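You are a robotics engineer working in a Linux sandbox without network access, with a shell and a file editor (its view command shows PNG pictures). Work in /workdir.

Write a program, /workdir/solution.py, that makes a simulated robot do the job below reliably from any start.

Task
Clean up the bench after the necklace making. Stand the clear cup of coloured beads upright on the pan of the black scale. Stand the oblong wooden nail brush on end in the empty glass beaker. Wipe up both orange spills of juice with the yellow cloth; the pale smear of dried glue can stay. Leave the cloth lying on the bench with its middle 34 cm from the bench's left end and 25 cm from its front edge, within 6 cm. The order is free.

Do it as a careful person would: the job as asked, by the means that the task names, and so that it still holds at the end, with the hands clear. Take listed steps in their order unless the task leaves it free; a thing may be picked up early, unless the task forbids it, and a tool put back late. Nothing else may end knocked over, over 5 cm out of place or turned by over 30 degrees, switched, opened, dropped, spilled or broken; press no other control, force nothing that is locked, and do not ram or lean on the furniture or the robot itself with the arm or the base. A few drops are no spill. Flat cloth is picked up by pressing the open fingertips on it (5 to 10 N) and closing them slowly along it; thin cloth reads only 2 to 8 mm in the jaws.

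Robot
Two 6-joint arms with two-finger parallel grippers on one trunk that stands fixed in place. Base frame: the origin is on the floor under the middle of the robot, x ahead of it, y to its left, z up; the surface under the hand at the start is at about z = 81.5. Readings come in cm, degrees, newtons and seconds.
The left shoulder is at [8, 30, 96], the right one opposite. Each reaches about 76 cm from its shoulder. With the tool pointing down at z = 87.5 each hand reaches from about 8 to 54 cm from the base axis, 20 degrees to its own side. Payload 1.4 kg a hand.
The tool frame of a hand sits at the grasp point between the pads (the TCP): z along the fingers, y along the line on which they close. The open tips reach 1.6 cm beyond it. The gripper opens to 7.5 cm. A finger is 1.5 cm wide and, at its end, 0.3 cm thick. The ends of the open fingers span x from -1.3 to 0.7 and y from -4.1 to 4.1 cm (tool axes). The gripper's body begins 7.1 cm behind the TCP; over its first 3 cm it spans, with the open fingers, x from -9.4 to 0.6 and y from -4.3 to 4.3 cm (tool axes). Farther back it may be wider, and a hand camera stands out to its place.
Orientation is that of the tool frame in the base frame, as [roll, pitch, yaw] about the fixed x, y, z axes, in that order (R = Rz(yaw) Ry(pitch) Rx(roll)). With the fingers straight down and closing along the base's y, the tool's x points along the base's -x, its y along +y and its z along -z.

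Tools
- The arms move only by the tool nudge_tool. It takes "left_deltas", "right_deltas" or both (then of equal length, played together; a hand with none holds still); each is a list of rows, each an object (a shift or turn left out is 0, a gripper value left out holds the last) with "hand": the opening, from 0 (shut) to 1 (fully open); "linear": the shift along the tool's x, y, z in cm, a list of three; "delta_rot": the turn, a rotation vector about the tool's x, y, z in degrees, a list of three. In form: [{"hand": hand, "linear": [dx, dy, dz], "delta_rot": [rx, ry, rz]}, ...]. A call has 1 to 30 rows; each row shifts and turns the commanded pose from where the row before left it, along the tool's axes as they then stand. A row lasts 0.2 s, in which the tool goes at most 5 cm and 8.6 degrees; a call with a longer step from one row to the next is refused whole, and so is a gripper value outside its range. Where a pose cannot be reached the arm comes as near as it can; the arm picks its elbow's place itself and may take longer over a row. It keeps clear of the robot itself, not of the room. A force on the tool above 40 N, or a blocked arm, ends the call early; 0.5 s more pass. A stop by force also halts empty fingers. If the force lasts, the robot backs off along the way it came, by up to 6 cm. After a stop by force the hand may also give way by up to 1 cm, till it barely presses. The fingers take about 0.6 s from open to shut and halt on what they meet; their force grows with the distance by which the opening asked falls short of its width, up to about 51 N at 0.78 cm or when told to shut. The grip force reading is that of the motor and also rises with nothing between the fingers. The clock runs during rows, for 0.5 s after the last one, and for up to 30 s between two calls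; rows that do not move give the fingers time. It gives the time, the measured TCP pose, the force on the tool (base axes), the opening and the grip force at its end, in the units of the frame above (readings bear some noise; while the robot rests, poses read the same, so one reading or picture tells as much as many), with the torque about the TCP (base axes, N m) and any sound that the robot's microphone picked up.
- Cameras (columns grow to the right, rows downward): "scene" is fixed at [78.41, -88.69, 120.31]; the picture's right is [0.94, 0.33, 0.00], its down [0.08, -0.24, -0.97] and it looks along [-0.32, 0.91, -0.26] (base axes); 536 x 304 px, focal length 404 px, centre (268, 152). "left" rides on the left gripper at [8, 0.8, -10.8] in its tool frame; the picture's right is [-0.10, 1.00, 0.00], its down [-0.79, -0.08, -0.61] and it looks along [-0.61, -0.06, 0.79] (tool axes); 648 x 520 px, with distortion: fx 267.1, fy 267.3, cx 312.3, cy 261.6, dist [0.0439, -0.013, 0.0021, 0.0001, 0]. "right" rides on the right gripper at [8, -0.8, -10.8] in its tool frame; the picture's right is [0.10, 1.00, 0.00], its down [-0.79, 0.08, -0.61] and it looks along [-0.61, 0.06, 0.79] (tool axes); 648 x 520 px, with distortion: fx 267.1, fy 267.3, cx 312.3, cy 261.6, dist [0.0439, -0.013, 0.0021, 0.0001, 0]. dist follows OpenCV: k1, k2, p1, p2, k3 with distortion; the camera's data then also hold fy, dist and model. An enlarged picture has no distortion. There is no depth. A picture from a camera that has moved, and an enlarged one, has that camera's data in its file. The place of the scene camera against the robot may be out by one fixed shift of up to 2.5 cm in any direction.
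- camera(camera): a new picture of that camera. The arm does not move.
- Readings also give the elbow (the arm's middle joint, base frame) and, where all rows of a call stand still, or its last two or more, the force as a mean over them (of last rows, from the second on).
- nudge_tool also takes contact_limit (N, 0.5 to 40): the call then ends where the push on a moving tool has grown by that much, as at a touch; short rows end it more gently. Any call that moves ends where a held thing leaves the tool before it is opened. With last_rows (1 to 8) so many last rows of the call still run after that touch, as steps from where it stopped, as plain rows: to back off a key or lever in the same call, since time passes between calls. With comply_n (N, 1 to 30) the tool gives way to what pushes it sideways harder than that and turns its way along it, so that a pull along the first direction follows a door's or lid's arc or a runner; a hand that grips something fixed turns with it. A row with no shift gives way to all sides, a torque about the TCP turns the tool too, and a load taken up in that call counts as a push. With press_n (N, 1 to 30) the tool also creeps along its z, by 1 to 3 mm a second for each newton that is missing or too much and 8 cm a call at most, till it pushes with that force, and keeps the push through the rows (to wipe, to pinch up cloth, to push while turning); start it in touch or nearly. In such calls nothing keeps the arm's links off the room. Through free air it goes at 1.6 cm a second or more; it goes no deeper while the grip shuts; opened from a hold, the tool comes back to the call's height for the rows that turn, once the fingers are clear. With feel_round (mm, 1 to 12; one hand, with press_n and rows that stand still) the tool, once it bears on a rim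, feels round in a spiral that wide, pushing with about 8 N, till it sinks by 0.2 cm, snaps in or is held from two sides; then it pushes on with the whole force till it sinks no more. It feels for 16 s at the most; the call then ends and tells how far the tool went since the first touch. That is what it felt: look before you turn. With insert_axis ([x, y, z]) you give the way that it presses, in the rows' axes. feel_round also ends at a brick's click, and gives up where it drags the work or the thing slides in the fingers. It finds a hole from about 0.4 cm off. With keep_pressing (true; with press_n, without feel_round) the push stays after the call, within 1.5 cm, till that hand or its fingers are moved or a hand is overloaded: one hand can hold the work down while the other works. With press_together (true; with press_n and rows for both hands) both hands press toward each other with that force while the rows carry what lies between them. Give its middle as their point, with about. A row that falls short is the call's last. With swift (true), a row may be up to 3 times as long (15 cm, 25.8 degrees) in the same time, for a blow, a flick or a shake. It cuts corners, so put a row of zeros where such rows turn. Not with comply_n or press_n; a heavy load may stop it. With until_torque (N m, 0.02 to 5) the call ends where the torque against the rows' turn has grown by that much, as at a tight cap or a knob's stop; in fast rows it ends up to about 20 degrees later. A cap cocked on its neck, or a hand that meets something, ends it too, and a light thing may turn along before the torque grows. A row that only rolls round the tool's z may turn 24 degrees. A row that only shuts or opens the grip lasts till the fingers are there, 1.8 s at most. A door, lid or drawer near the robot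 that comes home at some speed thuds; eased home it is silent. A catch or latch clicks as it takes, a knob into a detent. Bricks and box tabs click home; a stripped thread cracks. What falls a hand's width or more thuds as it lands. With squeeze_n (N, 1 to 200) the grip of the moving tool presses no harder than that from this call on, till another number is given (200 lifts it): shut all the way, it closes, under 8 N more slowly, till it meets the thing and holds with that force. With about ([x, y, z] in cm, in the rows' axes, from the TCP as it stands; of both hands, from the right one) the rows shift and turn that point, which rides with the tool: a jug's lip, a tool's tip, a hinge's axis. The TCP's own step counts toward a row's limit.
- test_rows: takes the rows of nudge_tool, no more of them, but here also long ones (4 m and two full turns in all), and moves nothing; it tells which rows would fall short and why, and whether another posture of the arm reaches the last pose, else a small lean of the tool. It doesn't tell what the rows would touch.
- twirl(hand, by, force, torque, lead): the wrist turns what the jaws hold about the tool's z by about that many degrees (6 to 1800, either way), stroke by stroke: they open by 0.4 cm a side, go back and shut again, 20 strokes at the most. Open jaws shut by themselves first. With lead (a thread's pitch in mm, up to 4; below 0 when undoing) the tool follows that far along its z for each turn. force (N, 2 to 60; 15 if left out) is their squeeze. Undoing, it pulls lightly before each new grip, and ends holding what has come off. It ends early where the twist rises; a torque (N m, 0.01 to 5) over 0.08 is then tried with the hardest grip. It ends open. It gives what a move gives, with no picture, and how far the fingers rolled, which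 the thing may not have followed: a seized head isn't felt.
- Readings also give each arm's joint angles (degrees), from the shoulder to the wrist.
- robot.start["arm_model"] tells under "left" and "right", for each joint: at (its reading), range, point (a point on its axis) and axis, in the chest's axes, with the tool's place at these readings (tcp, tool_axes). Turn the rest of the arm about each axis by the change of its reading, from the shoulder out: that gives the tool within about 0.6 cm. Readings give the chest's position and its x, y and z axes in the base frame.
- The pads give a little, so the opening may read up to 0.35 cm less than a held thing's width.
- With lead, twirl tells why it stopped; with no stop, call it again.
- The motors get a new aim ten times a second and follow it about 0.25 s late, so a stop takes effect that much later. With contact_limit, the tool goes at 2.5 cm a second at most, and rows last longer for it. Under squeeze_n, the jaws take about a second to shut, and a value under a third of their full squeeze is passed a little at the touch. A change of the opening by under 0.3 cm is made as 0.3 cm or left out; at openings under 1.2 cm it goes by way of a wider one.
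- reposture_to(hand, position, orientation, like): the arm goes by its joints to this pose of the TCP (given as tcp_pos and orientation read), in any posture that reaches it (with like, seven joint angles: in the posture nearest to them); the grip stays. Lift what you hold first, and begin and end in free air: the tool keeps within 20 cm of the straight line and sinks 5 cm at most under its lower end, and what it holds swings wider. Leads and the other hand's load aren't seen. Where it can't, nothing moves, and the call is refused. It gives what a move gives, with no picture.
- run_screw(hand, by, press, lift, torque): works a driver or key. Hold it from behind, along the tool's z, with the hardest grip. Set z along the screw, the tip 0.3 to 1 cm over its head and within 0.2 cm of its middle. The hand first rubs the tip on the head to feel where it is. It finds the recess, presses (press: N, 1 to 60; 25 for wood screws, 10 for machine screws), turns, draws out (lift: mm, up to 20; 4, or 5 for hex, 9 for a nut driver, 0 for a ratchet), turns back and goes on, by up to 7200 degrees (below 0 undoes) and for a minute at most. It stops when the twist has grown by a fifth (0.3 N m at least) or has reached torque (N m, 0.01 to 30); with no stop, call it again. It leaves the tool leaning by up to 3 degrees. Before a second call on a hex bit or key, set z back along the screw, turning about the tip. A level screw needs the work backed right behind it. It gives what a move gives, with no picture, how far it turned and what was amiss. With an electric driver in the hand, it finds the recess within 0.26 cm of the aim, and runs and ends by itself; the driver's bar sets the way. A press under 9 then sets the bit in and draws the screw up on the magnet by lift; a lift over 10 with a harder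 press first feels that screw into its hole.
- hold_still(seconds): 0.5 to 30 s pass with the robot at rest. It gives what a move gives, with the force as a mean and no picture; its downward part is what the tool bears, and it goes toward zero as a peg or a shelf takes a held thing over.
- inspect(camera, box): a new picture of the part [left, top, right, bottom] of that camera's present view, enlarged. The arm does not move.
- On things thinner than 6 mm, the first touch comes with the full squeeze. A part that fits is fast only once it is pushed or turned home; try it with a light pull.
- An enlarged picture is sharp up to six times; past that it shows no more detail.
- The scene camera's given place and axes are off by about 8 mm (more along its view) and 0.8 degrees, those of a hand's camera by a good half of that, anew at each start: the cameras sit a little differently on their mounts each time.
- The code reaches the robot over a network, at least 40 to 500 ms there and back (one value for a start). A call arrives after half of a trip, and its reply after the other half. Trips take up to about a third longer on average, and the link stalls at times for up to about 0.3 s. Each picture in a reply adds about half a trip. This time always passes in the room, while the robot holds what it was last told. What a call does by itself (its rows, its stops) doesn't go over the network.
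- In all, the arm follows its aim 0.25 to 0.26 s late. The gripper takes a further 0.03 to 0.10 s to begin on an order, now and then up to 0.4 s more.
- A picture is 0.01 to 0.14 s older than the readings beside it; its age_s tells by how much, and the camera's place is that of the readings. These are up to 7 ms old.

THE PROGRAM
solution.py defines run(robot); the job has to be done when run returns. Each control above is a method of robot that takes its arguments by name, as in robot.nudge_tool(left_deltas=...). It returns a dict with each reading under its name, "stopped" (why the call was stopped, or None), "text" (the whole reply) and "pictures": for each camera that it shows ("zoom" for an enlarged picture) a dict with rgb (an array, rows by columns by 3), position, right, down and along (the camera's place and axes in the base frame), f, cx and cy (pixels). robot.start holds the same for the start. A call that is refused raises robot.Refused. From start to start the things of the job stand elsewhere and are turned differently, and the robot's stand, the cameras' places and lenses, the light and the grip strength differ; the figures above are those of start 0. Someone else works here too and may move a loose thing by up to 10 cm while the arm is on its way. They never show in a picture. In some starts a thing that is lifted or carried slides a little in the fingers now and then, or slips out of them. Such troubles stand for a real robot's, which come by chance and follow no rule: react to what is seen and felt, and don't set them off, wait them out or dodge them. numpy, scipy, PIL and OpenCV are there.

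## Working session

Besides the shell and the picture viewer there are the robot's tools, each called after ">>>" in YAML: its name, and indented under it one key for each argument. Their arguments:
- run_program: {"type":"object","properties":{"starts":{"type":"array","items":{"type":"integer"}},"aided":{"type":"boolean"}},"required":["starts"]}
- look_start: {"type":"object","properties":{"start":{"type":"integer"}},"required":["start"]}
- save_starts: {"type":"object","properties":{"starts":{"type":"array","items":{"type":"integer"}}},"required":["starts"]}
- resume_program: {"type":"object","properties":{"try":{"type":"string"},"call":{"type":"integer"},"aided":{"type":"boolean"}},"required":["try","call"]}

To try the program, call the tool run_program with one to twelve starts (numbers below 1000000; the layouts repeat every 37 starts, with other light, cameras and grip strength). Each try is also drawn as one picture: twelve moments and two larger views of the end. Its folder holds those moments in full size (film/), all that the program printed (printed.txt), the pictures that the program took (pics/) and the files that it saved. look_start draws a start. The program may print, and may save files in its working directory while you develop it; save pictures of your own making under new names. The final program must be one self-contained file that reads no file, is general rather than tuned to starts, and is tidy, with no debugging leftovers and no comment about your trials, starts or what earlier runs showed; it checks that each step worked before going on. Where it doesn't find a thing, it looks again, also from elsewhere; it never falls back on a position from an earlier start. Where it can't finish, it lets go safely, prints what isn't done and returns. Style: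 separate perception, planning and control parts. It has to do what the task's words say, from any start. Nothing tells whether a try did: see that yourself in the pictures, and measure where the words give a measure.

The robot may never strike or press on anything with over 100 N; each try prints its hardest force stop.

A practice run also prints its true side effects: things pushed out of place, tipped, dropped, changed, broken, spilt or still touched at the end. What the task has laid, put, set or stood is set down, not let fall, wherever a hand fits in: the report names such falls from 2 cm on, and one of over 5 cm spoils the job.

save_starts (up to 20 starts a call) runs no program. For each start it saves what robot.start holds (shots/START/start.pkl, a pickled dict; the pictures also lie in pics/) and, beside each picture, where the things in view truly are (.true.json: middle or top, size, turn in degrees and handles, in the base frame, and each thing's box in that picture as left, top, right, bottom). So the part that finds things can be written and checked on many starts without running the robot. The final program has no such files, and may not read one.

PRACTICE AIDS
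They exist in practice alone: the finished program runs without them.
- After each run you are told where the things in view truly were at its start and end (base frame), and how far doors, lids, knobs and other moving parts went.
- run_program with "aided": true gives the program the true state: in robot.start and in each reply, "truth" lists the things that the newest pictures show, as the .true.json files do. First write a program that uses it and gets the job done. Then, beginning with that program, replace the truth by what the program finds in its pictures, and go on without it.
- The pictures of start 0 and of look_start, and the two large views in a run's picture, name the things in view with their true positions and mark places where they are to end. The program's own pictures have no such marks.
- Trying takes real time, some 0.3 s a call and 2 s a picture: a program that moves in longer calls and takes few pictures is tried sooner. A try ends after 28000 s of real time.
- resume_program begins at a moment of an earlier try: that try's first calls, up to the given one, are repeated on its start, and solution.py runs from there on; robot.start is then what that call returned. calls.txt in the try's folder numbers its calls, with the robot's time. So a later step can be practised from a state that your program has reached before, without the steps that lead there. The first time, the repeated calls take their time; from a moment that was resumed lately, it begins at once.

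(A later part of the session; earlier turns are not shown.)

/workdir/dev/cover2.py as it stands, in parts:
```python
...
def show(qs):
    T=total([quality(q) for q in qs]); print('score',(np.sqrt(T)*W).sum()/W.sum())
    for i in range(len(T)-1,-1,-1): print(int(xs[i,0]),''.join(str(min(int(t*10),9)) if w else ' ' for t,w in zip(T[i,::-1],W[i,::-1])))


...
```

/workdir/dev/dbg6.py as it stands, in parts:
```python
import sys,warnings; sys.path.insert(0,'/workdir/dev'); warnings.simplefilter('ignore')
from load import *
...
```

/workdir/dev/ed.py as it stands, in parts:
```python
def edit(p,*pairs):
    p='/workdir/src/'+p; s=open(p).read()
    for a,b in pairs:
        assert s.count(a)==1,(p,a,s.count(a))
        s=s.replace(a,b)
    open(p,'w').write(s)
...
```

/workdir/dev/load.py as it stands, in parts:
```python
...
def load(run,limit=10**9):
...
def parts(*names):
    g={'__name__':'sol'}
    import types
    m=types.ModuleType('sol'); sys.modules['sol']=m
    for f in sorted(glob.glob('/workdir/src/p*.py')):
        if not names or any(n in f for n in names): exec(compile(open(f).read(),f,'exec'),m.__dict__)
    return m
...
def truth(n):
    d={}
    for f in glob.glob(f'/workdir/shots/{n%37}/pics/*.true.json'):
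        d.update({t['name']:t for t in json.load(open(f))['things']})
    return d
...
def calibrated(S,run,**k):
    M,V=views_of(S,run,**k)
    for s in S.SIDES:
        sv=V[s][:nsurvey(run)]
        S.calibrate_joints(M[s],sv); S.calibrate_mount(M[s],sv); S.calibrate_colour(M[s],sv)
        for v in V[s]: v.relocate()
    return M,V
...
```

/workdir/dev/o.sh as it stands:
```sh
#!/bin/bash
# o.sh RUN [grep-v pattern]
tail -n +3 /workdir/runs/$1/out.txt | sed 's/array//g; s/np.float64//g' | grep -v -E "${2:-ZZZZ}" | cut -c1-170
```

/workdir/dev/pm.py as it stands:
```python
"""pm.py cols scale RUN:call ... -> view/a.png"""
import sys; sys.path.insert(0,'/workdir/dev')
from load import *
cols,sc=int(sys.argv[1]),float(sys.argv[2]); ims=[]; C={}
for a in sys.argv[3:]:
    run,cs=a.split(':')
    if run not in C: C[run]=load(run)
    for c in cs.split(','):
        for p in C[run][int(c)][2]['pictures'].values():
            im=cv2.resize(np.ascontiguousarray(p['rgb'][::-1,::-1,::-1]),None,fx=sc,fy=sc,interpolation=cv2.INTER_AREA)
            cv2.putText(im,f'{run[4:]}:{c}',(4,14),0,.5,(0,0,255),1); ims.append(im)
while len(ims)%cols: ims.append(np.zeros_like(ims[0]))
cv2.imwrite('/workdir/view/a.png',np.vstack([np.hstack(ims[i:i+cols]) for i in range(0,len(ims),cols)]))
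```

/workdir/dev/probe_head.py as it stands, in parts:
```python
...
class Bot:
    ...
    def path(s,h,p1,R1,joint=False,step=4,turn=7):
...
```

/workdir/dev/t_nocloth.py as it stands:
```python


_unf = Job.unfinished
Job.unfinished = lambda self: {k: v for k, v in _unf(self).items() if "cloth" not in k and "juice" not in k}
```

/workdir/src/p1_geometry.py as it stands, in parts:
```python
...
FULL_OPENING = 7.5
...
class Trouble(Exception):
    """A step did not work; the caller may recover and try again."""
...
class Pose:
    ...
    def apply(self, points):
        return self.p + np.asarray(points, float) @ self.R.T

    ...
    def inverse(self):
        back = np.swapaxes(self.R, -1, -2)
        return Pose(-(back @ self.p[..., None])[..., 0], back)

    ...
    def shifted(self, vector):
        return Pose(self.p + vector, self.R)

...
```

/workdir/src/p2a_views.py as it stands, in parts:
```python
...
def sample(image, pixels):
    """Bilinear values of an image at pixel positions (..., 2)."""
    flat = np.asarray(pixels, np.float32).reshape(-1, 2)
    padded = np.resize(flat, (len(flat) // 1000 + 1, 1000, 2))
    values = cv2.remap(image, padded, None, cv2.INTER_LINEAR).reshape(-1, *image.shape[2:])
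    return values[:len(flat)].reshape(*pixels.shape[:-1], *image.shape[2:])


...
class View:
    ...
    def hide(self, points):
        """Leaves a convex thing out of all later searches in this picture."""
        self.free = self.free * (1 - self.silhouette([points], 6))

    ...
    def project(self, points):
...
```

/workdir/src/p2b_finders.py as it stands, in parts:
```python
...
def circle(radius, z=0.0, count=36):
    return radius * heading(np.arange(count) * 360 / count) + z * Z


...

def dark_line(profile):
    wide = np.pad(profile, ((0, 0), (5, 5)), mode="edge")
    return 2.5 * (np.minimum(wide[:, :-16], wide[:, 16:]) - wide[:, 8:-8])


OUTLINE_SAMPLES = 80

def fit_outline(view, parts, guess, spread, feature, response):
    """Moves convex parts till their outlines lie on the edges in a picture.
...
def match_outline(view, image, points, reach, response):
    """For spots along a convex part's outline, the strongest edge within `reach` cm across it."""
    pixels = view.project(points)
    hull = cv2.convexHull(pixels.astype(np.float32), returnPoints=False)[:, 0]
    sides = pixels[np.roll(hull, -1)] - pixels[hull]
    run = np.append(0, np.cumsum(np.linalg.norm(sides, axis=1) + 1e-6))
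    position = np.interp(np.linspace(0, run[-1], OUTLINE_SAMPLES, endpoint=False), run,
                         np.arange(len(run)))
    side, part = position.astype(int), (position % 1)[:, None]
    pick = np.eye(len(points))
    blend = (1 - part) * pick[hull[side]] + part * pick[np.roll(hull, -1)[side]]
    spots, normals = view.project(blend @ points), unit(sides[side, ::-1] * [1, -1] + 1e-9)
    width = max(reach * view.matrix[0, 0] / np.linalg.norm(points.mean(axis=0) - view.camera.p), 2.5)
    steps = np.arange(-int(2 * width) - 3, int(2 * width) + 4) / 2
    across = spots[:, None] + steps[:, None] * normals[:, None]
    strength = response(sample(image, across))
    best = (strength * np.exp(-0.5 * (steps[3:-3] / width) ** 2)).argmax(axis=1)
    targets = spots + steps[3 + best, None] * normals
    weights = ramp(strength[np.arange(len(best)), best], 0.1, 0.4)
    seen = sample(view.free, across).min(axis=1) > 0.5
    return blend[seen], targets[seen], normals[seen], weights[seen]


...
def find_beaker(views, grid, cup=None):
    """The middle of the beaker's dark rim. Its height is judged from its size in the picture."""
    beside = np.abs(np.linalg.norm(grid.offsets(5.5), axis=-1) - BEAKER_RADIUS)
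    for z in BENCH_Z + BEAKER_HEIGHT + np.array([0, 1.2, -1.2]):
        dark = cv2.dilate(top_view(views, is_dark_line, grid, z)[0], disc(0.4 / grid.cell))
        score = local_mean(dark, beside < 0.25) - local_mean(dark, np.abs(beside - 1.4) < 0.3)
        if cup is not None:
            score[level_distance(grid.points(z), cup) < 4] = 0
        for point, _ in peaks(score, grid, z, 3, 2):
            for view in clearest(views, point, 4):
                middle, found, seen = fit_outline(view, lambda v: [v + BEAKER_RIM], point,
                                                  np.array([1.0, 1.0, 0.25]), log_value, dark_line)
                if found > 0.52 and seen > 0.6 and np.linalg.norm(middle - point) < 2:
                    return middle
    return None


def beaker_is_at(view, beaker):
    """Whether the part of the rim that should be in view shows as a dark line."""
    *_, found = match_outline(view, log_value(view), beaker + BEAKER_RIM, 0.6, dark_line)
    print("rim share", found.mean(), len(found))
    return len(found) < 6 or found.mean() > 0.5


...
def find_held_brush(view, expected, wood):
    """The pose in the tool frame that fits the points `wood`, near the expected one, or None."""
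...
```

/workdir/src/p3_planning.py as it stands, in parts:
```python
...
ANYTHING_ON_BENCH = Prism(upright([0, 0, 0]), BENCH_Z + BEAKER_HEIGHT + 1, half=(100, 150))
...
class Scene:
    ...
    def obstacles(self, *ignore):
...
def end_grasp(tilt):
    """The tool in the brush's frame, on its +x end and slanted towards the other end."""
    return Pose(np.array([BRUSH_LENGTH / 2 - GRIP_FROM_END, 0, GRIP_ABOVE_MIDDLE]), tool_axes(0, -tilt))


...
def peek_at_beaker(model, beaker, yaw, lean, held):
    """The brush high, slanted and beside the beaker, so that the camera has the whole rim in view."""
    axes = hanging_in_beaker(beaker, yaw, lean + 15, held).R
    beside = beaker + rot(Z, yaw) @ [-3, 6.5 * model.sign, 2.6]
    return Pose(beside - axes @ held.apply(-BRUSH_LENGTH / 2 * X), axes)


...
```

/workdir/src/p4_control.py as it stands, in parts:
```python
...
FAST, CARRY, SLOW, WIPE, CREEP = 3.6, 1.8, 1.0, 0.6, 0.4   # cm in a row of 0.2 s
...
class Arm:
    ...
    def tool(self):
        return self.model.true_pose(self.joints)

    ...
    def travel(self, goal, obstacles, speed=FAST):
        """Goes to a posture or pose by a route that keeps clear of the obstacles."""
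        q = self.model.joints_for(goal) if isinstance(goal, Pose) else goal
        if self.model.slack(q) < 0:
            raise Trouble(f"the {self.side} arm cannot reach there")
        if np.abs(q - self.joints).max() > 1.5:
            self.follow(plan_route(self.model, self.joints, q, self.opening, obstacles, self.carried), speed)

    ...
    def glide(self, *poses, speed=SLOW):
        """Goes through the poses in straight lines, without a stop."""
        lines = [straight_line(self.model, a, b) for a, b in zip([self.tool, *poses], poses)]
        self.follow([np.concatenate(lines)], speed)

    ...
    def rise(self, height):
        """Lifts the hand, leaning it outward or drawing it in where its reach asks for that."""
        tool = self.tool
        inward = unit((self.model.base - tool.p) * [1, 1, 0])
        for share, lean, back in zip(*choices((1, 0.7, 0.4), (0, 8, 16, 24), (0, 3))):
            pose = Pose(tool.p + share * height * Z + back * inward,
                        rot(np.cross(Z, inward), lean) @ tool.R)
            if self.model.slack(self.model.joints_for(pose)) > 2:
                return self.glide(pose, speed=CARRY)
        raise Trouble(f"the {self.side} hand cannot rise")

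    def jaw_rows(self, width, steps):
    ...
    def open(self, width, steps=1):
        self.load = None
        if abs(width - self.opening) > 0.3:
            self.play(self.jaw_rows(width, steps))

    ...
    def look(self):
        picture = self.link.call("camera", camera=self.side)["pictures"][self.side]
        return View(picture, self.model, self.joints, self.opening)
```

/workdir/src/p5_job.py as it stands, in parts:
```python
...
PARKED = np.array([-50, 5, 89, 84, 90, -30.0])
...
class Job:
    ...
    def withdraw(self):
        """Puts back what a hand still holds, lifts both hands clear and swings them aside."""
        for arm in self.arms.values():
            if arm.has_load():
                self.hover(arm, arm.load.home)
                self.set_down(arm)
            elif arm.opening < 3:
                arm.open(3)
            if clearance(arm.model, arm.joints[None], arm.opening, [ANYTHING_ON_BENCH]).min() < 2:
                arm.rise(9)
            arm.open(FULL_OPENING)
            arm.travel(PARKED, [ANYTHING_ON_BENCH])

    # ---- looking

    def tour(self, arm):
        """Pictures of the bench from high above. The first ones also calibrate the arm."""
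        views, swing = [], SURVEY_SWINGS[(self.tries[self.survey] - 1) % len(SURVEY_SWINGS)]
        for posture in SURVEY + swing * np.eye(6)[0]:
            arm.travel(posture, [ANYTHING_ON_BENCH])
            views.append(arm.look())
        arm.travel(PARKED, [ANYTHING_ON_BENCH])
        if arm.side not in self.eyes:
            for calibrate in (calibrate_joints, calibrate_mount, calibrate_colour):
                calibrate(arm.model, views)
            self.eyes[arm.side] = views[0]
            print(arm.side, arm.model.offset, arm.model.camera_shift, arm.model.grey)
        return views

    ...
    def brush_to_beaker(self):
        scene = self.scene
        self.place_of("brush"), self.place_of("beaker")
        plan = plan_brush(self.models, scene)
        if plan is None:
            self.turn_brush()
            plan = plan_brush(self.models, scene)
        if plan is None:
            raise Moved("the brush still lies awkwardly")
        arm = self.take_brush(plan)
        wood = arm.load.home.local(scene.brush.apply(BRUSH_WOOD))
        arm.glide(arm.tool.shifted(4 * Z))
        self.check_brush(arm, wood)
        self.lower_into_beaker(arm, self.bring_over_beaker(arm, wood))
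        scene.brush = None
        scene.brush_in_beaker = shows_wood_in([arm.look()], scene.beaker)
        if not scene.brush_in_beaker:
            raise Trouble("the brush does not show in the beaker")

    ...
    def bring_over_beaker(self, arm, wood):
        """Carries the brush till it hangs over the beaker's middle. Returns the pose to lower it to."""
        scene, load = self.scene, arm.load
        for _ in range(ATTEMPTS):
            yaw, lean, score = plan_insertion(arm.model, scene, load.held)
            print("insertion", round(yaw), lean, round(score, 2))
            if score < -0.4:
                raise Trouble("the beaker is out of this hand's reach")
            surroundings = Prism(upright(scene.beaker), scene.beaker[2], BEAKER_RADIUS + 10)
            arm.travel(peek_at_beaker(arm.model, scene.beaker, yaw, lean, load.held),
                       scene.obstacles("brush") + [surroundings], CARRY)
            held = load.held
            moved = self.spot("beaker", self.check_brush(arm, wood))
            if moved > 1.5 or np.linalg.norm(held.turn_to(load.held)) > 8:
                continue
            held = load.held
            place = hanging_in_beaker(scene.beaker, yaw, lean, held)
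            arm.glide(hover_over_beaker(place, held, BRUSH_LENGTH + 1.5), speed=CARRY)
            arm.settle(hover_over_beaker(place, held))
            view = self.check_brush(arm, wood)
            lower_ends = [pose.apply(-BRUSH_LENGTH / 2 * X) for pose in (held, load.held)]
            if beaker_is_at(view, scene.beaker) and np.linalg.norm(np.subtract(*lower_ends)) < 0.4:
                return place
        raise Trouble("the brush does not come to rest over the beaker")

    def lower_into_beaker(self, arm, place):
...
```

View /workdir/view/a.png

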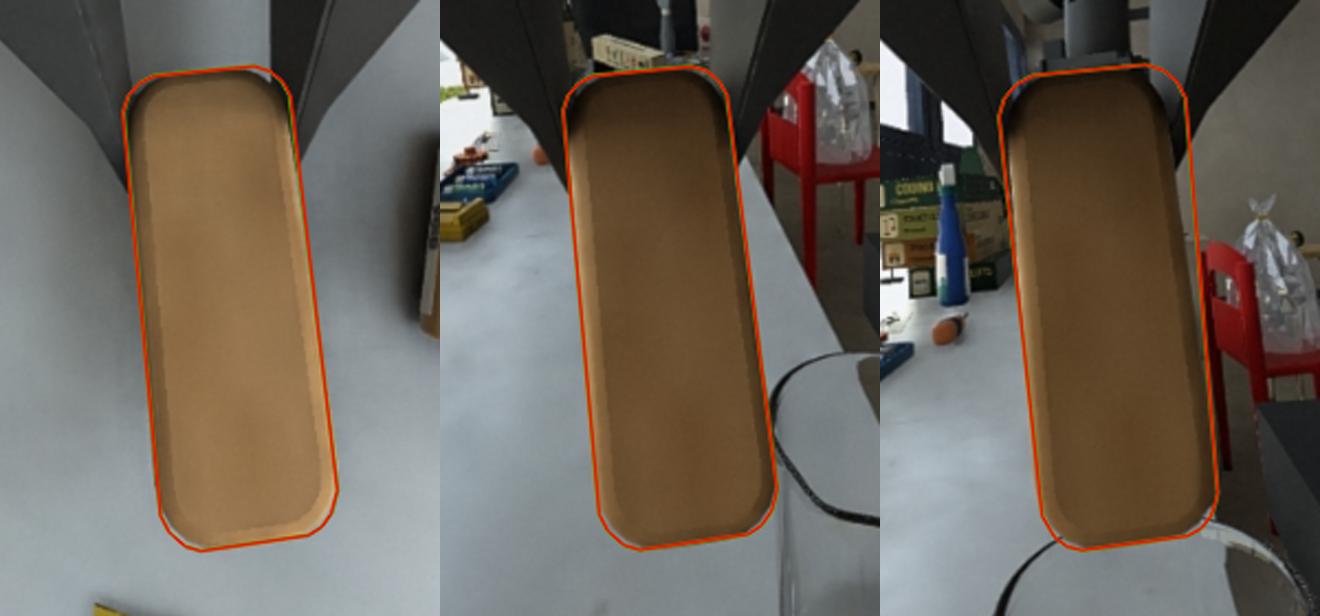

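```bash
cd /workdir; python - <<'EOF'
import sys; sys.path.insert(0,'/workdir/dev')
from ed import *
edit('p2b_finders.py',
('''def dark_line(profile):
    wide = np.pad(profile, ((0, 0), (5, 5)), mode="edge")
    return 2.5 * (np.minimum(wide[:, :-16], wide[:, 16:]) - wide[:, 8:-8])
''','''def dark_line(profile):
    """NaN where the ground is too dark for such a line to show."""
    wide = np.pad(profile, ((0, 0), (5, 5)), mode="edge")
    return np.where(np.median(profile, axis=1, keepdims=True) > np.log(0.5),
                    2.5 * (np.minimum(wide[:, :-16], wide[:, 16:]) - wide[:, 8:-8]), np.nan)
'''),
('    seen = sample(view.free, across).min(axis=1) > 0.5\n','    seen = (sample(view.free, across).min(axis=1) > 0.5) & np.isfinite(weights)\n'),
('if found > 0.52 and seen > 0.6 and','if found > 0.62 and seen > 0.45 and'),
)
edit('p4_control.py',
('''        """Lifts the hand, leaning it outward or drawing it in where its reach asks for that."""''','''        """Lifts the hand as far as it can, leaning it outward or drawing it in to keep it in reach."""'''),
('''                return self.glide(pose, speed=CARRY)
        raise Trouble(f"the {self.side} hand cannot rise")
''','''                self.glide(pose, speed=CARRY)
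                return
'''))
edit('p5_job.py',
('''            arm.open(FULL_OPENING)
            arm.travel(PARKED, [ANYTHING_ON_BENCH])

''','''            arm.travel(PARKED, [ANYTHING_ON_BENCH, *self.scene.obstacles()])
            arm.open(FULL_OPENING)

'''),
('''            if beaker_is_at(view, scene.beaker) and np.linalg.norm(np.subtract(*lower_ends)) < 0.4:
                return place
''','''            if beaker_is_at(view, scene.beaker) and np.linalg.norm(np.subtract(*lower_ends)) < 0.4:
                load.held = held
                return place
'''),
('''        arm.glide(arm.tool.shifted(4 * Z))
''','''        arm.look()
        arm.glide(arm.tool.shifted(4 * Z))
'''))
EOF
python dev/dbg6.py | tail -1; python dev/survtest.py | grep '!!!'; dev/build.sh dev/t_nocloth.py dev
```

```text
(array([ 24.19, -20.55,  92.49]), np.float32(0.84782606), 0.575)
1861 solution.py
```

```bash
cd /workdir; cat > dev/dbg7.py <<'EOF'
import sys,warnings; sys.path.insert(0,'/workdir/dev'); warnings.simplefilter('ignore')
from load import *
S=parts(); S.print=lambda *a:None
def mk(t):
    def dark_line(profile):
        wide = np.pad(profile, ((0, 0), (5, 5)), mode="edge")
        return np.where(np.median(profile, axis=1, keepdims=True) > np.log(t), 2.5 * (np.minimum(wide[:, :-16], wide[:, 16:]) - wide[:, 8:-8]), np.nan)
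    return dark_line
ims=[]
for run,cs in (('016_start10',(82,143)),('016_start22',(67,)),('015_start4',(93,146)),('016_start27',(80,))):
  n=int(run.split('start')[1]); b=np.array(truth(n)['lab beaker']['centre']); b[2]=90.9
  M,V=calibrated(S,run,limit=150)
  for v in V['left']:
    if v.call in cs:
        held=S.find_held_brush(v,S.end_grasp(25.).inverse(),S.BRUSH_WOOD); v.hide(v.tool.apply(held.apply(S.BRUSH_BODY)))
        out=[]; im=cv2.resize(v.rgb[...,::-1],None,fx=2,fy=2,interpolation=cv2.INTER_CUBIC)
        for t,c in ((.01,(0,255,0)),(.3,None),(.4,None),(.5,(0,0,255))):
            r=S.fit_outline(v,lambda x:[x+S.BEAKER_RIM],b+[0,0,1],np.array([1,1,.25]),S.log_value,mk(t)); out.append(f'{r[0]-b} {r[1]:.2f} {r[2]:.2f}')
            if c:
                for p in v.project(r[0]+S.BEAKER_RIM): cv2.circle(im,tuple((2*p+.5).round().astype(int)),1,c,-1)
        print(run[4:],v.call,*out,sep=' | ')
        ims.append(cv2.getRectSubPix(im,(400,300),tuple(map(float,2*v.project(r[0]))))[::-1,::-1])
cv2.imwrite('/workdir/view/a.png',np.vstack([np.hstack(ims[:3]),np.hstack(ims[3:])]))
EOF
python dev/dbg7.py
```

```text
start10 | 82 | [0.71 0.33 1.26] 0.52 0.86 | [0.69 0.43 1.35] 0.49 0.85 | [0.65 0.84 1.68] 0.69 0.59 | [0.64 0.84 1.68] 0.80 0.47
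start10 | 143 | [0.73 0.43 1.28] 0.51 0.84 | [0.71 0.49 1.33] 0.49 0.79 | [0.64 0.9  1.62] 0.63 0.60 | [0.63 0.88 1.6 ] 0.78 0.45
start22 | 67 | [ 0.52 -0.03  0.95] 0.52 0.81 | [ 0.54 -0.12  0.86] 0.49 0.71 | [ 0.56 -0.2   0.8 ] 0.59 0.57 | [ 0.61 -0.32  0.71] 0.67 0.41
start4 | 93 | [ 0.25 -0.17  0.89] 0.59 0.88 | [ 0.27 -0.18  0.9 ] 0.58 0.69 | [ 0.28 -0.14  0.93] 0.62 0.56 | [0.29 0.02 1.05] 0.88 0.31
start4 | 146 | [ 0.19 -0.27  0.83] 0.66 1.00 | [ 0.19 -0.26  0.84] 0.65 0.85 | [ 0.21 -0.18  0.91] 0.69 0.72 | [0.23 0.08 1.16] 0.82 0.54
start27 | 80 | [-0.64 -0.28  1.25] 0.93 0.93 | [-0.64 -0.28  1.25] 0.93 0.93 | [-0.64 -0.28  1.25] 0.93 0.93 | [-0.64 -0.28  1.25] 0.93 0.93
```

View /workdir/view/a.png

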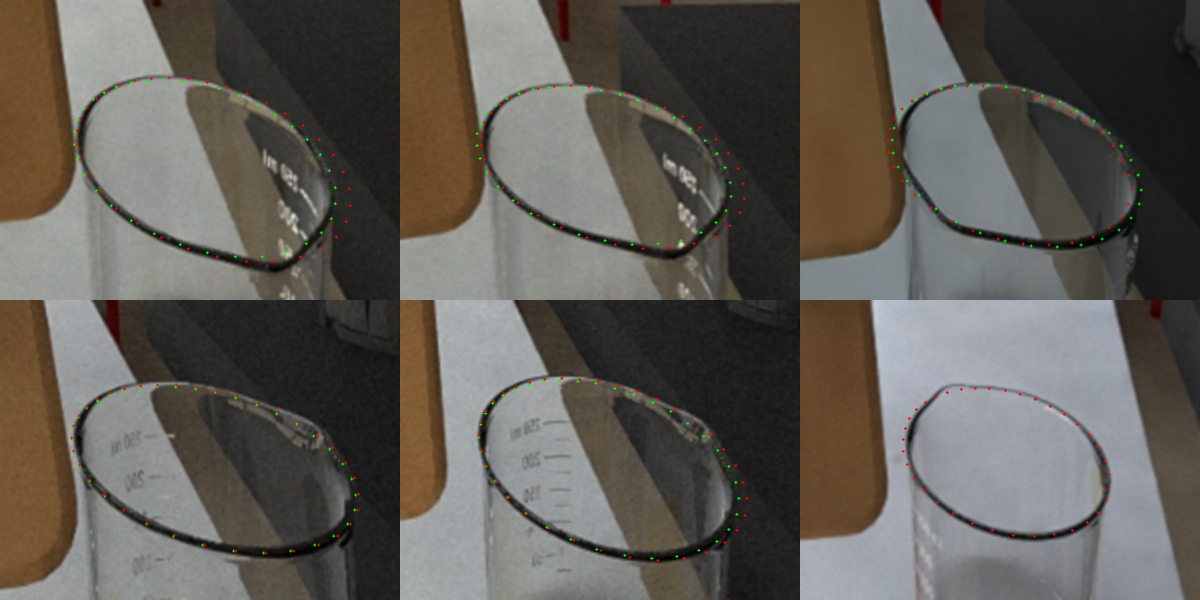

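```bash
cd /workdir; python - <<'EOF'
import sys; sys.path.insert(0,'/workdir/dev')
from ed import *
edit('p2b_finders.py',
('''def dark_line(profile):
    """NaN where the ground is too dark for such a line to show."""
    wide = np.pad(profile, ((0, 0), (5, 5)), mode="edge")
    return np.where(np.median(profile, axis=1, keepdims=True) > np.log(0.5),
                    2.5 * (np.minimum(wide[:, :-16], wide[:, 16:]) - wide[:, 8:-8]), np.nan)
''','''def dark_line(profile):
    wide = np.pad(profile, ((0, 0), (5, 5)), mode="edge")
    return 2.5 * (np.minimum(wide[:, :-16], wide[:, 16:]) - wide[:, 8:-8])
'''),
('    seen = (sample(view.free, across).min(axis=1) > 0.5) & np.isfinite(weights)\n','    seen = sample(view.free, across).min(axis=1) > 0.5\n'),
('if found > 0.62 and seen > 0.45 and','if found > 0.4 and seen > 0.6 and'),
)
edit('p3_planning.py',('[-3, 6.5 * model.sign, 2.6]','[-3, 7.3 * model.sign, 2.6]'))
EOF
python dev/survtest.py | grep '!!!'; dev/build.sh dev/t_nocloth.py dev
```

```text
1859 solution.py
```

>>> run_program:
  starts: [43,44,45,46,50,51]
  aided: true

```text
start 43: the program ran to its end; ended at 182 s after 119 calls; force stops 0; side effects: none; picture: runs/017_start43/film.png
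truly, at the start (base frame, cm): bead cup middle [42.4, -25.8, 85.8], turned -94.0 degrees; kitchen scale pan top [61.8, -23.0, 83.3], turned -90.0 degrees; nail brush middle [45.4, 30.4, 83.2], turned 86.0 degrees; lab beaker middle [28.8, -19.7, 86.2], turned 88.0 degrees; cleaning cloth middle [56.2, 5.8, 81.6], its own corners [[43.9, 18.4, 81.6], [43.5, -5.5, 81.7], [67.7, -6.2, 81.6], [68.1, 17.7, 81.6]], 100% lying open; long workbench top [56.0, -45.0, 81.5], turned -90.0 degrees; index card middle [32.0, 27.0, 81.6], turned -90.0 degrees; rubber stamp middle [53.0, 30.0, 85.4], turned -90.0 degrees; plywood offcut middle [52.0, -34.0, 81.8], turned -40.0 degrees; ink pad middle [70.0, 26.0, 82.3], turned -90.0 degrees; kitchen scale middle [60.0, -23.0, 82.4], turned -90.0 degrees; right spring contact middle [61.1, -46.8, 84.1], slid to -0.0 (shut 0.0, open 0.4); tester spring contact middle [52.1, -59.3, 84.1], slid to -0.0 (shut 0.0, open 0.4); battery charger middle [66.0, -45.0, 82.9], turned -90.0 degrees; battery tester middle [57.0, -60.0, 82.9], turned -98.0 degrees; test key middle [59.2, -60.3, 84.4], slid to -0.0 (shut 0.0, open 0.2)
truly, at the end (base frame, cm): bead cup middle [60.9, -22.9, 87.6], turned -127.0 degrees; kitchen scale pan top [61.8, -23.0, 83.3], turned -90.0 degrees; nail brush middle [29.2, -19.7, 86.5], turned 117.0 degrees; lab beaker middle [28.9, -19.7, 86.2], turned 88.0 degrees; cleaning cloth middle [56.2, 5.8, 81.6], its own corners [[43.9, 18.4, 81.6], [43.5, -5.5, 81.7], [67.7, -6.2, 81.6], [68.1, 17.7, 81.6]], 100% lying open; long workbench top [56.0, -45.0, 81.5], turned -90.0 degrees; index card middle [32.0, 27.0, 81.6], turned -90.0 degrees; plywood offcut middle [52.0, -34.0, 81.8], turned -40.0 degrees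; rubber stamp middle [53.0, 30.0, 85.4], turned -90.0 degrees; battery tester middle [57.0, -60.0, 82.9], turned -98.0 degrees; kitchen scale tare button middle [51.4, -28.5, 83.4], slid to -0.0 (shut 0.0, open 0.2); test key middle [59.2, -60.3, 84.4], slid to -0.0 (shut 0.0, open 0.2); rechargeable battery middle [56.0, -70.2, 82.6], turned 0.0 degrees; right spring contact middle [61.1, -46.8, 84.1], slid to -0.0 (shut 0.0, open 0.4)
truly, parts that move: right spring contact slides from 0 (shut) to 4 (open) mm: -0 at the start, -0 to -0 on the way, -0 at the end; tester spring contact slides from 0 (shut) to 4 (open) mm: -0 at the start, -0 to -0 on the way, -0 at the end; test key slides from 0 (shut) to 2 (open) mm: -0 at the start, -0 to -0 on the way, -0 at the end; charger switch turns from -12 (shut) to 12 (open) degrees: -12 at the start, -12 to -12 on the way, -12 at the end; kitchen scale tare button slides from 0 (shut) to 2 (open) mm: -0 at the start, -0 to -0 on the way, -0 at the end; left spring contact slides from 0 (shut) to 4 (open) mm: -0 at the start, -0 to -0 on the way, -0 at the end

start 44: the program ran to its end; ended at 229 s after 131 calls; force stops 0; side effects: none; picture: runs/017_start44/film.png
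truly, at the start (base frame, cm): bead cup middle [39.7, -18.0, 85.8], turned 95.0 degrees; kitchen scale pan top [61.8, -23.0, 83.3], turned -90.0 degrees; nail brush middle [42.3, 32.7, 83.2], turned -151.0 degrees; lab beaker middle [27.6, -19.2, 86.2], turned -173.0 degrees; cleaning cloth middle [56.2, 5.8, 81.6], its own corners [[43.9, 18.4, 81.6], [43.5, -5.5, 81.7], [67.7, -6.2, 81.6], [68.1, 17.7, 81.6]], 100% lying open; long workbench top [56.0, -45.0, 81.5], turned -90.0 degrees; index card middle [32.0, 27.0, 81.6], turned -90.0 degrees; kitchen scale tare button middle [51.4, -28.5, 83.4], slid to -0.0 (shut 0.0, open 0.2); rubber stamp middle [53.0, 30.0, 85.4], turned -90.0 degrees; plywood offcut middle [52.0, -34.0, 81.8], turned -40.0 degrees; kitchen scale middle [60.0, -23.0, 82.4], turned -90.0 degrees; ink pad middle [70.0, 26.0, 82.3], turned -90.0 degrees; battery charger middle [66.0, -45.0, 82.9], turned -90.0 degrees; battery tester middle [57.0, -60.0, 82.9], turned -98.0 degrees; test key middle [59.2, -60.3, 84.4], slid to -0.0 (shut 0.0, open 0.2); plywood offcut middle [73.0, -12.0, 81.8], turned -110.0 degrees
truly, at the end (base frame, cm): bead cup middle [60.6, -22.4, 87.6], turned 59.0 degrees; kitchen scale pan top [61.8, -23.0, 83.3], turned -90.0 degrees; lab beaker middle [27.6, -19.1, 86.2], turned -171.0 degrees; cleaning cloth middle [56.2, 5.8, 81.6], its own corners [[43.9, 18.4, 81.6], [43.5, -5.5, 81.7], [67.7, -6.2, 81.6], [68.1, 17.7, 81.6]], 100% lying open; long workbench top [56.0, -45.0, 81.5], turned -90.0 degrees; index card middle [32.0, 27.0, 81.6], turned -90.0 degrees; plywood offcut middle [52.0, -34.0, 81.8], turned -40.0 degrees; battery tester middle [57.0, -60.0, 82.9], turned -98.0 degrees; kitchen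 scale tare button middle [51.4, -28.5, 83.4], slid to -0.0 (shut 0.0, open 0.2); test key middle [59.2, -60.3, 84.4], slid to -0.0 (shut 0.0, open 0.2); rubber stamp middle [53.0, 30.0, 85.4], turned -90.0 degrees; rechargeable battery middle [56.0, -70.2, 82.6], turned 0.0 degrees
truly, parts that move: kitchen scale tare button slides from 0 (shut) to 2 (open) mm: -0 at the start, -0 to -0 on the way, -0 at the end; test key slides from 0 (shut) to 2 (open) mm: -0 at the start, -0 to -0 on the way, -0 at the end; left spring contact slides from 0 (shut) to 4 (open) mm: -0 at the start, -0 to -0 on the way, -0 at the end; right spring contact slides from 0 (shut) to 4 (open) mm: -0 at the start, -0 to -0 on the way, -0 at the end; charger switch turns from -12 (shut) to 12 (open) degrees: -12 at the start, -12 to -12 on the way, -12 at the end; tester spring contact slides from 0 (shut) to 4 (open) mm: -0 at the start, -0 to -0 on the way, -0 at the end; tools drawer slides from 0 (shut) to 350 (open) mm: 0 at the start, 0 to 0 on the way, 0 at the end

start 45: the program ran to its end; ended at 211 s after 132 calls; force stops 0; side effects: none; picture: runs/017_start45/film.png
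truly, at the start (base frame, cm): bead cup middle [42.2, -24.5, 85.8], turned -161.0 degrees; kitchen scale pan top [61.8, -23.0, 83.3], turned -90.0 degrees; nail brush middle [42.4, 31.2, 83.2], turned -160.0 degrees; lab beaker middle [30.8, -19.7, 86.2], turned -118.0 degrees; cleaning cloth middle [56.2, 5.8, 81.6], its own corners [[43.9, 18.4, 81.6], [43.5, -5.5, 81.7], [67.7, -6.2, 81.6], [68.1, 17.7, 81.6]], 100% lying open; long workbench top [56.0, -45.0, 81.5], turned -90.0 degrees; index card middle [32.0, 27.0, 81.6], turned -90.0 degrees; rubber stamp middle [53.0, 30.0, 85.4], turned -90.0 degrees; kitchen scale tare button middle [51.4, -28.5, 83.4], slid to -0.0 (shut 0.0, open 0.2); plywood offcut middle [52.0, -34.0, 81.8], turned -40.0 degrees; ink pad middle [70.0, 26.0, 82.3], turned -90.0 degrees; kitchen scale middle [60.0, -23.0, 82.4], turned -90.0 degrees; tester spring contact middle [52.1, -59.3, 84.1], slid to -0.0 (shut 0.0, open 0.4); battery charger middle [66.0, -45.0, 82.9], turned -90.0 degrees; battery tester middle [57.0, -60.0, 82.9], turned -98.0 degrees; test key middle [59.2, -60.3, 84.4], slid to -0.0 (shut 0.0, open 0.2)
truly, at the end (base frame, cm): bead cup middle [59.5, -22.7, 87.6], turned 178.0 degrees; kitchen scale pan top [61.8, -23.0, 83.3], turned -90.0 degrees; nail brush middle [31.3, -19.7, 86.5], turned -62.0 degrees; lab beaker middle [30.9, -19.5, 86.2], turned -116.0 degrees; cleaning cloth middle [56.2, 5.8, 81.6], its own corners [[43.9, 18.4, 81.6], [43.5, -5.5, 81.7], [67.7, -6.2, 81.6], [68.1, 17.7, 81.6]], 100% lying open; long workbench top [56.0, -45.0, 81.5], turned -90.0 degrees; index card middle [32.0, 27.0, 81.6], turned -90.0 degrees; plywood offcut middle [52.0, -34.0, 81.8], turned -40.0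 degrees; kitchen scale tare button middle [51.4, -28.5, 83.4], slid to -0.0 (shut 0.0, open 0.2); battery tester middle [57.0, -60.0, 82.9], turned -98.0 degrees; rubber stamp middle [53.0, 30.0, 85.4], turned -90.0 degrees; test key middle [59.2, -60.3, 84.4], slid to -0.0 (shut 0.0, open 0.2); rechargeable battery middle [56.0, -70.2, 82.6], turned 0.0 degrees
truly, parts that move: kitchen scale tare button slides from 0 (shut) to 2 (open) mm: -0 at the start, -0 to -0 on the way, -0 at the end; tester spring contact slides from 0 (shut) to 4 (open) mm: -0 at the start, -0 to -0 on the way, -0 at the end; test key slides from 0 (shut) to 2 (open) mm: -0 at the start, -0 to -0 on the way, -0 at the end; charger switch turns from -12 (shut) to 12 (open) degrees: -12 at the start, -12 to -12 on the way, -12 at the end; right spring contact slides from 0 (shut) to 4 (open) mm: -0 at the start, -0 to -0 on the way, -0 at the end; left spring contact slides from 0 (shut) to 4 (open) mm: -0 at the start, -0 to -0 on the way, -0 at the end

start 46: the program ran to its end; ended at 213 s after 119 calls; force stops 0; side effects: none; picture: runs/017_start46/film.png
truly, at the start (base frame, cm): bead cup middle [38.3, -22.8, 85.8], turned -93.0 degrees; kitchen scale pan top [61.8, -23.0, 83.3], turned -90.0 degrees; nail brush middle [45.3, 24.7, 83.2], turned 58.0 degrees; lab beaker middle [24.7, -17.8, 86.2], turned -19.0 degrees; cleaning cloth middle [56.2, 5.8, 81.6], its own corners [[43.9, 18.4, 81.6], [43.5, -5.5, 81.7], [67.7, -6.2, 81.6], [68.1, 17.7, 81.6]], 100% lying open; long workbench top [56.0, -45.0, 81.5], turned -90.0 degrees; index card middle [32.0, 27.0, 81.6], turned -90.0 degrees; rubber stamp middle [53.0, 30.0, 85.4], turned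 -90.0 degrees; kitchen scale tare button middle [51.4, -28.5, 83.4], slid to -0.0 (shut 0.0, open 0.2); plywood offcut middle [52.0, -34.0, 81.8], turned -40.0 degrees; ink pad middle [70.0, 26.0, 82.3], turned -90.0 degrees; kitchen scale middle [60.0, -23.0, 82.4], turned -90.0 degrees; tester spring contact middle [52.1, -59.3, 84.1], slid to -0.0 (shut 0.0, open 0.4); battery charger middle [66.0, -45.0, 82.9], turned -90.0 degrees; battery tester middle [57.0, -60.0, 82.9], turned -98.0 degrees; test key middle [59.2, -60.3, 84.4], slid to -0.0 (shut 0.0, open 0.2)
truly, at the end (base frame, cm): bead cup middle [61.6, -22.7, 87.6], turned -125.0 degrees; kitchen scale pan top [61.8, -23.0, 83.3], turned -90.0 degrees; nail brush middle [25.3, -18.1, 86.6], turned 98.0 degrees; lab beaker middle [24.7, -17.9, 86.2], turned -19.0 degrees; cleaning cloth middle [56.2, 5.8, 81.6], its own corners [[43.9, 18.4, 81.6], [43.5, -5.5, 81.7], [67.7, -6.2, 81.6], [68.1, 17.7, 81.6]], 100% lying open; long workbench top [56.0, -45.0, 81.5], turned -90.0 degrees; index card middle [32.0, 27.0, 81.6], turned -90.0 degrees; plywood offcut middle [52.0, -34.0, 81.8], turned -40.0 degrees; kitchen scale tare button middle [51.4, -28.5, 83.4], slid to -0.0 (shut 0.0, open 0.2); battery tester middle [57.0, -60.0, 82.9], turned -98.0 degrees; rubber stamp middle [53.0, 30.0, 85.4], turned -90.0 degrees; test key middle [59.2, -60.3, 84.4], slid to -0.0 (shut 0.0, open 0.2); rechargeable battery middle [56.0, -70.2, 82.6], turned 0.0 degrees
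truly, parts that move: kitchen scale tare button slides from 0 (shut) to 2 (open) mm: -0 at the start, -0 to -0 on the way, -0 at the end; tester spring contact slides from 0 (shut) to 4 (open) mm: -0 at the start, -0 to -0 on the way, -0 at the end; test key slides from 0 (shut) to 2 (open) mm: -0 at the start, -0 to -0 on the way, -0 at the end; charger switch turns from -12 (shut) to 12 (open) degrees: -12 at the start, -12 to -12 on the way, -12 at the end; left spring contact slides from 0 (shut) to 4 (open) mm: -0 at the start, -0 to -0 on the way, -0 at the end; right spring contact slides from 0 (shut) to 4 (open) mm: -0 at the start, -0 to -0 on the way, -0 at the end

start 50: the program ran to its end; ended at 194 s after 118 calls; force stops 0; side effects: none; picture: runs/017_start50/film.png
truly, at the start (base frame, cm): bead cup middle [36.8, -11.2, 85.8], turned 47.0 degrees; kitchen scale pan top [61.8, -23.0, 83.3], turned -90.0 degrees; nail brush middle [43.9, 27.2, 83.2], turned 94.0 degrees; lab beaker middle [29.8, -23.4, 86.2], turned 63.0 degrees; cleaning cloth middle [56.2, 5.8, 81.6], its own corners [[43.9, 18.4, 81.6], [43.5, -5.5, 81.7], [67.7, -6.2, 81.6], [68.1, 17.7, 81.6]], 100% lying open; long workbench top [56.0, -45.0, 81.5], turned -90.0 degrees; index card middle [32.0, 27.0, 81.6], turned -90.0 degrees; kitchen scale tare button middle [51.4, -28.5, 83.4], slid to -0.0 (shut 0.0, open 0.2); rubber stamp middle [53.0, 30.0, 85.4], turned -90.0 degrees; plywood offcut middle [52.0, -34.0, 81.8], turned -40.0 degrees; kitchen scale middle [60.0, -23.0, 82.4], turned -90.0 degrees; ink pad middle [70.0, 26.0, 82.3], turned -90.0 degrees; battery charger middle [66.0, -45.0, 82.9], turned -90.0 degrees; charger switch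 middle [69.5, -47.7, 84.6], turned to -12.0 degrees (shut -12.0, open 12.0); battery tester middle [57.0, -60.0, 82.9], turned -98.0 degrees; test key middle [59.2, -60.3, 84.4], slid to -0.0 (shut 0.0, open 0.2)
truly, at the end (base frame, cm): bead cup middle [59.8, -23.2, 87.6], turned 51.0 degrees; kitchen scale pan top [61.8, -23.0, 83.3], turned -90.0 degrees; lab beaker middle [29.9, -23.3, 86.2], turned 63.0 degrees; cleaning cloth middle [56.2, 5.8, 81.6], its own corners [[43.9, 18.4, 81.6], [43.5, -5.5, 81.7], [67.7, -6.2, 81.6], [68.1, 17.7, 81.6]], 100% lying open; long workbench top [56.0, -45.0, 81.5], turned -90.0 degrees; index card middle [32.0, 27.0, 81.6], turned -90.0 degrees; plywood offcut middle [52.0, -34.0, 81.8], turned -40.0 degrees; rubber stamp middle [53.0, 30.0, 85.4], turned -90.0 degrees; battery tester middle [57.0, -60.0, 82.9], turned -98.0 degrees; test key middle [59.2, -60.3, 84.4], slid to -0.0 (shut 0.0, open 0.2); kitchen scale tare button middle [51.4, -28.5, 83.4], slid to -0.0 (shut 0.0, open 0.2); rechargeable battery middle [56.0, -70.2, 82.6], turned 0.0 degrees
truly, parts that move: kitchen scale tare button slides from 0 (shut) to 2 (open) mm: -0 at the start, -0 to -0 on the way, -0 at the end; charger switch turns from -12 (shut) to 12 (open) degrees: -12 at the start, -12 to -12 on the way, -12 at the end; test key slides from 0 (shut) to 2 (open) mm: -0 at the start, -0 to -0 on the way, -0 at the end; right spring contact slides from 0 (shut) to 4 (open) mm: -0 at the start, -0 to -0 on the way, -0 at the end; left spring contact slides from 0 (shut) to 4 (open) mm: -0 at the start, -0 to -0 on the way, -0 at the end; tester spring contact slides from 0 (shut) to 4 (open) mm: -0 at the start, -0 to -0 on the way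, -0 at the end; tools drawer slides from 0 (shut) to 350 (open) mm: 0 at the start, 0 to 0 on the way, 0 at the end

start 51: the program ran to its end; ended at 207 s after 133 calls; force stops 0; side effects: none; picture: runs/017_start51/film.png
truly, at the start (base frame, cm): bead cup middle [42.8, -34.0, 85.8], turned 88.0 degrees; kitchen scale pan top [61.8, -33.0, 83.3], turned -90.0 degrees; nail brush middle [41.7, 22.1, 83.2], turned 10.0 degrees; lab beaker middle [31.6, -20.5, 86.2], turned 88.0 degrees; cleaning cloth middle [56.2, -4.2, 81.6], its own corners [[43.9, 8.4, 81.6], [43.5, -15.5, 81.7], [67.7, -16.2, 81.6], [68.1, 7.7, 81.6]], 100% lying open; long workbench top [56.0, -55.0, 81.5], turned -90.0 degrees; index card middle [32.0, 17.0, 81.6], turned -90.0 degrees; rubber stamp middle [53.0, 20.0, 85.4], turned -90.0 degrees; plywood offcut middle [52.0, -44.0, 81.8], turned -40.0 degrees; kitchen scale tare button middle [51.4, -38.5, 83.4], slid to -0.0 (shut 0.0, open 0.2); ink pad middle [70.0, 16.0, 82.3], turned -90.0 degrees; battery tray middle [56.0, -84.0, 82.4], turned -90.0 degrees; rechargeable battery middle [56.0, -84.2, 82.6], turned 0.0 degrees; rechargeable battery middle [56.0, -88.2, 82.6], turned 0.0 degrees; kitchen scale middle [60.0, -33.0, 82.4], turned -90.0 degrees
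truly, at the end (base frame, cm): bead cup middle [60.6, -32.8, 87.6], turned 73.0 degrees; kitchen scale pan top [61.8, -33.0, 83.3], turned -90.0 degrees; nail brush middle [32.0, -20.3, 86.5], turned 109.0 degrees; lab beaker middle [31.7, -20.3, 86.2], turned 88.0 degrees; cleaning cloth middle [56.2, -4.2, 81.6], its own corners [[43.9, 8.4, 81.6], [43.5, -15.5, 81.7], [67.7, -16.2, 81.6], [68.1, 7.7, 81.6]], 100% lying open; long workbench top [56.0, -55.0, 81.5], turned -90.0 degrees; plywood offcut middle [52.0, -44.0, 81.8], turned -40.0 degrees; kitchen scale tare button middle [51.4, -38.5, 83.4], slid to -0.0 (shut 0.0, open 0.2); index card middle [32.0, 17.0, 81.6], turned -90.0 degrees
truly, parts that move: kitchen scale tare button slides from 0 (shut) to 2 (open) mm: -0 at the start, -0 to -0 on the way, -0 at the end; left spring contact slides from 0 (shut) to 4 (open) mm: -0 at the start, -0 to -0 on the way, -0 at the end; right spring contact slides from 0 (shut) to 4 (open) mm: -0 at the start, -0 to -0 on the way, -0 at the end; charger switch turns from -12 (shut) to 12 (open) degrees: -12 at the start, -12 to -12 on the way, -12 at the end; tester spring contact slides from 0 (shut) to 4 (open) mm: -0 at the start, -0 to -0 on the way, -0 at the end; test key slides from 0 (shut) to 2 (open) mm: -0 at the start, -0 to -0 on the way, -0 at the end
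```

```bash
cd /workdir; python dev/sum.py 017; cat > dev/dbg8.py <<'EOF'
import sys,warnings; sys.path.insert(0,'/workdir/dev'); warnings.simplefilter('ignore')
from load import *
L=load('017_start43')
print(type(L[0][2]['truth']), str(L[0][2]['truth'])[:300])
for i,(n,k,r) in enumerate(L):
    if 55<i<82:
        T=r.get('truth'); 
        if isinstance(T,dict): T=sum([v if isinstance(v,list) else v.get('things',[]) for v in T.values()],[])
        print(i,n[:5],[ {a:b for a,b in t.items() if a not in('name','box')} for t in T or [] if 'brush' in t['name']][:1])
EOF
python dev/dbg8.py | cut -c1-220
```

```text
017_start43 wood 0.00; cg 0.44 19.0; dn F5.2; rim 1.0; bz 88.6; wood 0.99; wood 0.99; END 182s real 272 cpu 17
017_start50 wood 0.00; cg 0.48 17.4; dn F2.6; rim 0.66; bz 89.26; wood 0.99; wood 0.99; END 194s real 287 cpu 17
017_start46 wood 0.01; cg 0.47 19.2; dn F1.4; rim 1.0; bz 88.88; wood 0.99; wood 0.99; END 213s real 295 cpu 16
017_start51 wood 0.03; cg 0.46 19.5; dn F0.0; dn F3.4; rim 0.85; bz 88.39; wood 0.99; wood 0.99; END 207s real 314 cpu 20
017_start44 wood 6.02; cg 0.41 18.8; dn F6.2; dn F0.8; rim 1.0; bz 88.89; wood 0.99; wood 0.99; END 229s real 333 cpu 21
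017_start45 wood 0.00; cg 0.52 14.0; dn F2.0; dn F4.3; rim 0.54; bz 88.56; wood 0.99; wood 0.99; END 211s real 303 cpu 21
<class 'list'> [{'name': 'bead cup', 'centre': [42.4, -25.8, 85.8], 'size': [7.6, 7.4, 8.5], 'yaw': -94.0, 'tilt': 0, 'foot_top_z': [81.5, 90.0]}, {'name': 'kitchen scale pan', 'top': [61.8, -23.0, 83.3], 'size': [14.6, 
56 nudge [{'centre': [45.4, 30.4, 83.2], 'size': [9.5, 3.6, 3.4], 'yaw': 86.0, 'tilt': 0, 'foot_top_z': [81.5, 84.9]}]
57 nudge [{'centre': [45.4, 30.4, 83.2], 'size': [9.5, 3.6, 3.4], 'yaw': 86.0, 'tilt': 0, 'foot_top_z': [81.5, 84.9]}]
58 camer [{'centre': [45.4, 30.4, 83.2], 'size': [9.5, 3.6, 3.4], 'yaw': 86.0, 'tilt': 0, 'foot_top_z': [81.5, 84.9]}]
59 nudge [{'centre': [45.4, 30.4, 83.2], 'size': [9.5, 3.6, 3.4], 'yaw': 86.0, 'tilt': 0, 'foot_top_z': [81.5, 84.9]}]
60 camer [{'centre': [45.4, 30.4, 83.2], 'size': [9.5, 3.6, 3.4], 'yaw': 86.0, 'tilt': 0, 'foot_top_z': [81.5, 84.9]}]
61 nudge [{'centre': [45.4, 30.4, 83.2], 'size': [9.5, 3.6, 3.4], 'yaw': 86.0, 'tilt': 0, 'foot_top_z': [81.5, 84.9]}]
62 nudge [{'centre': [45.4, 30.4, 83.2], 'size': [9.5, 3.6, 3.4], 'yaw': 86.0, 'tilt': 0, 'foot_top_z': [81.5, 84.9]}]
63 camer [{'centre': [45.4, 30.4, 83.2], 'size': [9.5, 3.6, 3.4], 'yaw': 86.0, 'tilt': 0, 'foot_top_z': [81.5, 84.9]}]
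64 nudge [{'centre': [45.0, 30.4, 85.9], 'size': [9.5, 3.6, 3.4], 'yaw': 86.0, 'tilt': 2, 'foot_top_z': [84.1, 87.7]}]
65 camer [{'centre': [45.1, 30.4, 85.9], 'size': [9.5, 3.6, 3.4], 'yaw': 86.0, 'tilt': 2, 'foot_top_z': [84.1, 87.7]}]
66 nudge [{'centre': [34.2, -14.2, 100.5], 'size': [9.5, 3.6, 3.4], 'yaw': 110.0, 'tilt': 64, 'foot_top_z': [95.4, 105.6]}]
67 nudge [{'centre': [34.0, -14.7, 97.3], 'size': [9.5, 3.6, 3.4], 'yaw': 111.0, 'tilt': 65, 'foot_top_z': [92.2, 102.3]}]
68 camer [{'centre': [34.0, -14.7, 97.3], 'size': [9.5, 3.6, 3.4], 'yaw': 111.0, 'tilt': 65, 'foot_top_z': [92.2, 102.3]}]
69 nudge [{'centre': [28.8, -19.3, 98.8], 'size': [9.5, 3.6, 3.4], 'yaw': 114.0, 'tilt': 83, 'foot_top_z': [93.9, 103.7]}]
70 nudge [{'centre': [28.7, -19.4, 97.9], 'size': [9.5, 3.6, 3.4], 'yaw': 115.0, 'tilt': 84, 'foot_top_z': [93.0, 102.8]}]
71 nudge [{'centre': [28.7, -19.3, 97.8], 'size': [9.5, 3.6, 3.4], 'yaw': 113.0, 'tilt': 84, 'foot_top_z': [92.9, 102.7]}]
72 camer [{'centre': [28.7, -19.3, 97.8], 'size': [9.5, 3.6, 3.4], 'yaw': 113.0, 'tilt': 84, 'foot_top_z': [92.9, 102.7]}]
73 nudge [{'centre': [28.8, -19.5, 95.0], 'size': [9.5, 3.6, 3.4], 'yaw': 113.0, 'tilt': 85, 'foot_top_z': [90.1, 99.9]}]
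74 nudge [{'centre': [28.6, -19.4, 93.9], 'size': [9.5, 3.6, 3.4], 'yaw': 113.0, 'tilt': 84, 'foot_top_z': [89.0, 98.8]}]
75 camer [{'centre': [28.6, -19.4, 93.9], 'size': [9.5, 3.6, 3.4], 'yaw': 113.0, 'tilt': 84, 'foot_top_z': [89.0, 98.8]}]
76 nudge [{'centre': [28.9, -19.5, 89.4], 'size': [9.5, 3.6, 3.4], 'yaw': 111.0, 'tilt': 84, 'foot_top_z': [84.5, 94.3]}]
77 camer [{'centre': [28.9, -19.5, 89.4], 'size': [9.5, 3.6, 3.4], 'yaw': 111.0, 'tilt': 84, 'foot_top_z': [84.5, 94.3]}]
78 nudge [{'centre': [28.8, -19.2, 88.0], 'size': [9.5, 3.6, 3.4], 'yaw': 111.0, 'tilt': 84, 'foot_top_z': [83.1, 92.9]}]
79 nudge [{'centre': [29.0, -19.9, 86.5], 'size': [9.5, 3.6, 3.4], 'yaw': 107.0, 'tilt': 78, 'foot_top_z': [81.5, 91.6]}]
80 nudge [{'centre': [29.2, -19.7, 86.5], 'size': [9.5, 3.6, 3.4], 'yaw': 117.0, 'tilt': 78, 'foot_top_z': [81.5, 91.5]}]
81 camer [{'centre': [29.2, -19.7, 86.5], 'size': [9.5, 3.6, 3.4], 'yaw': 117.0, 'tilt': 78, 'foot_top_z': [81.5, 91.5]}]
```

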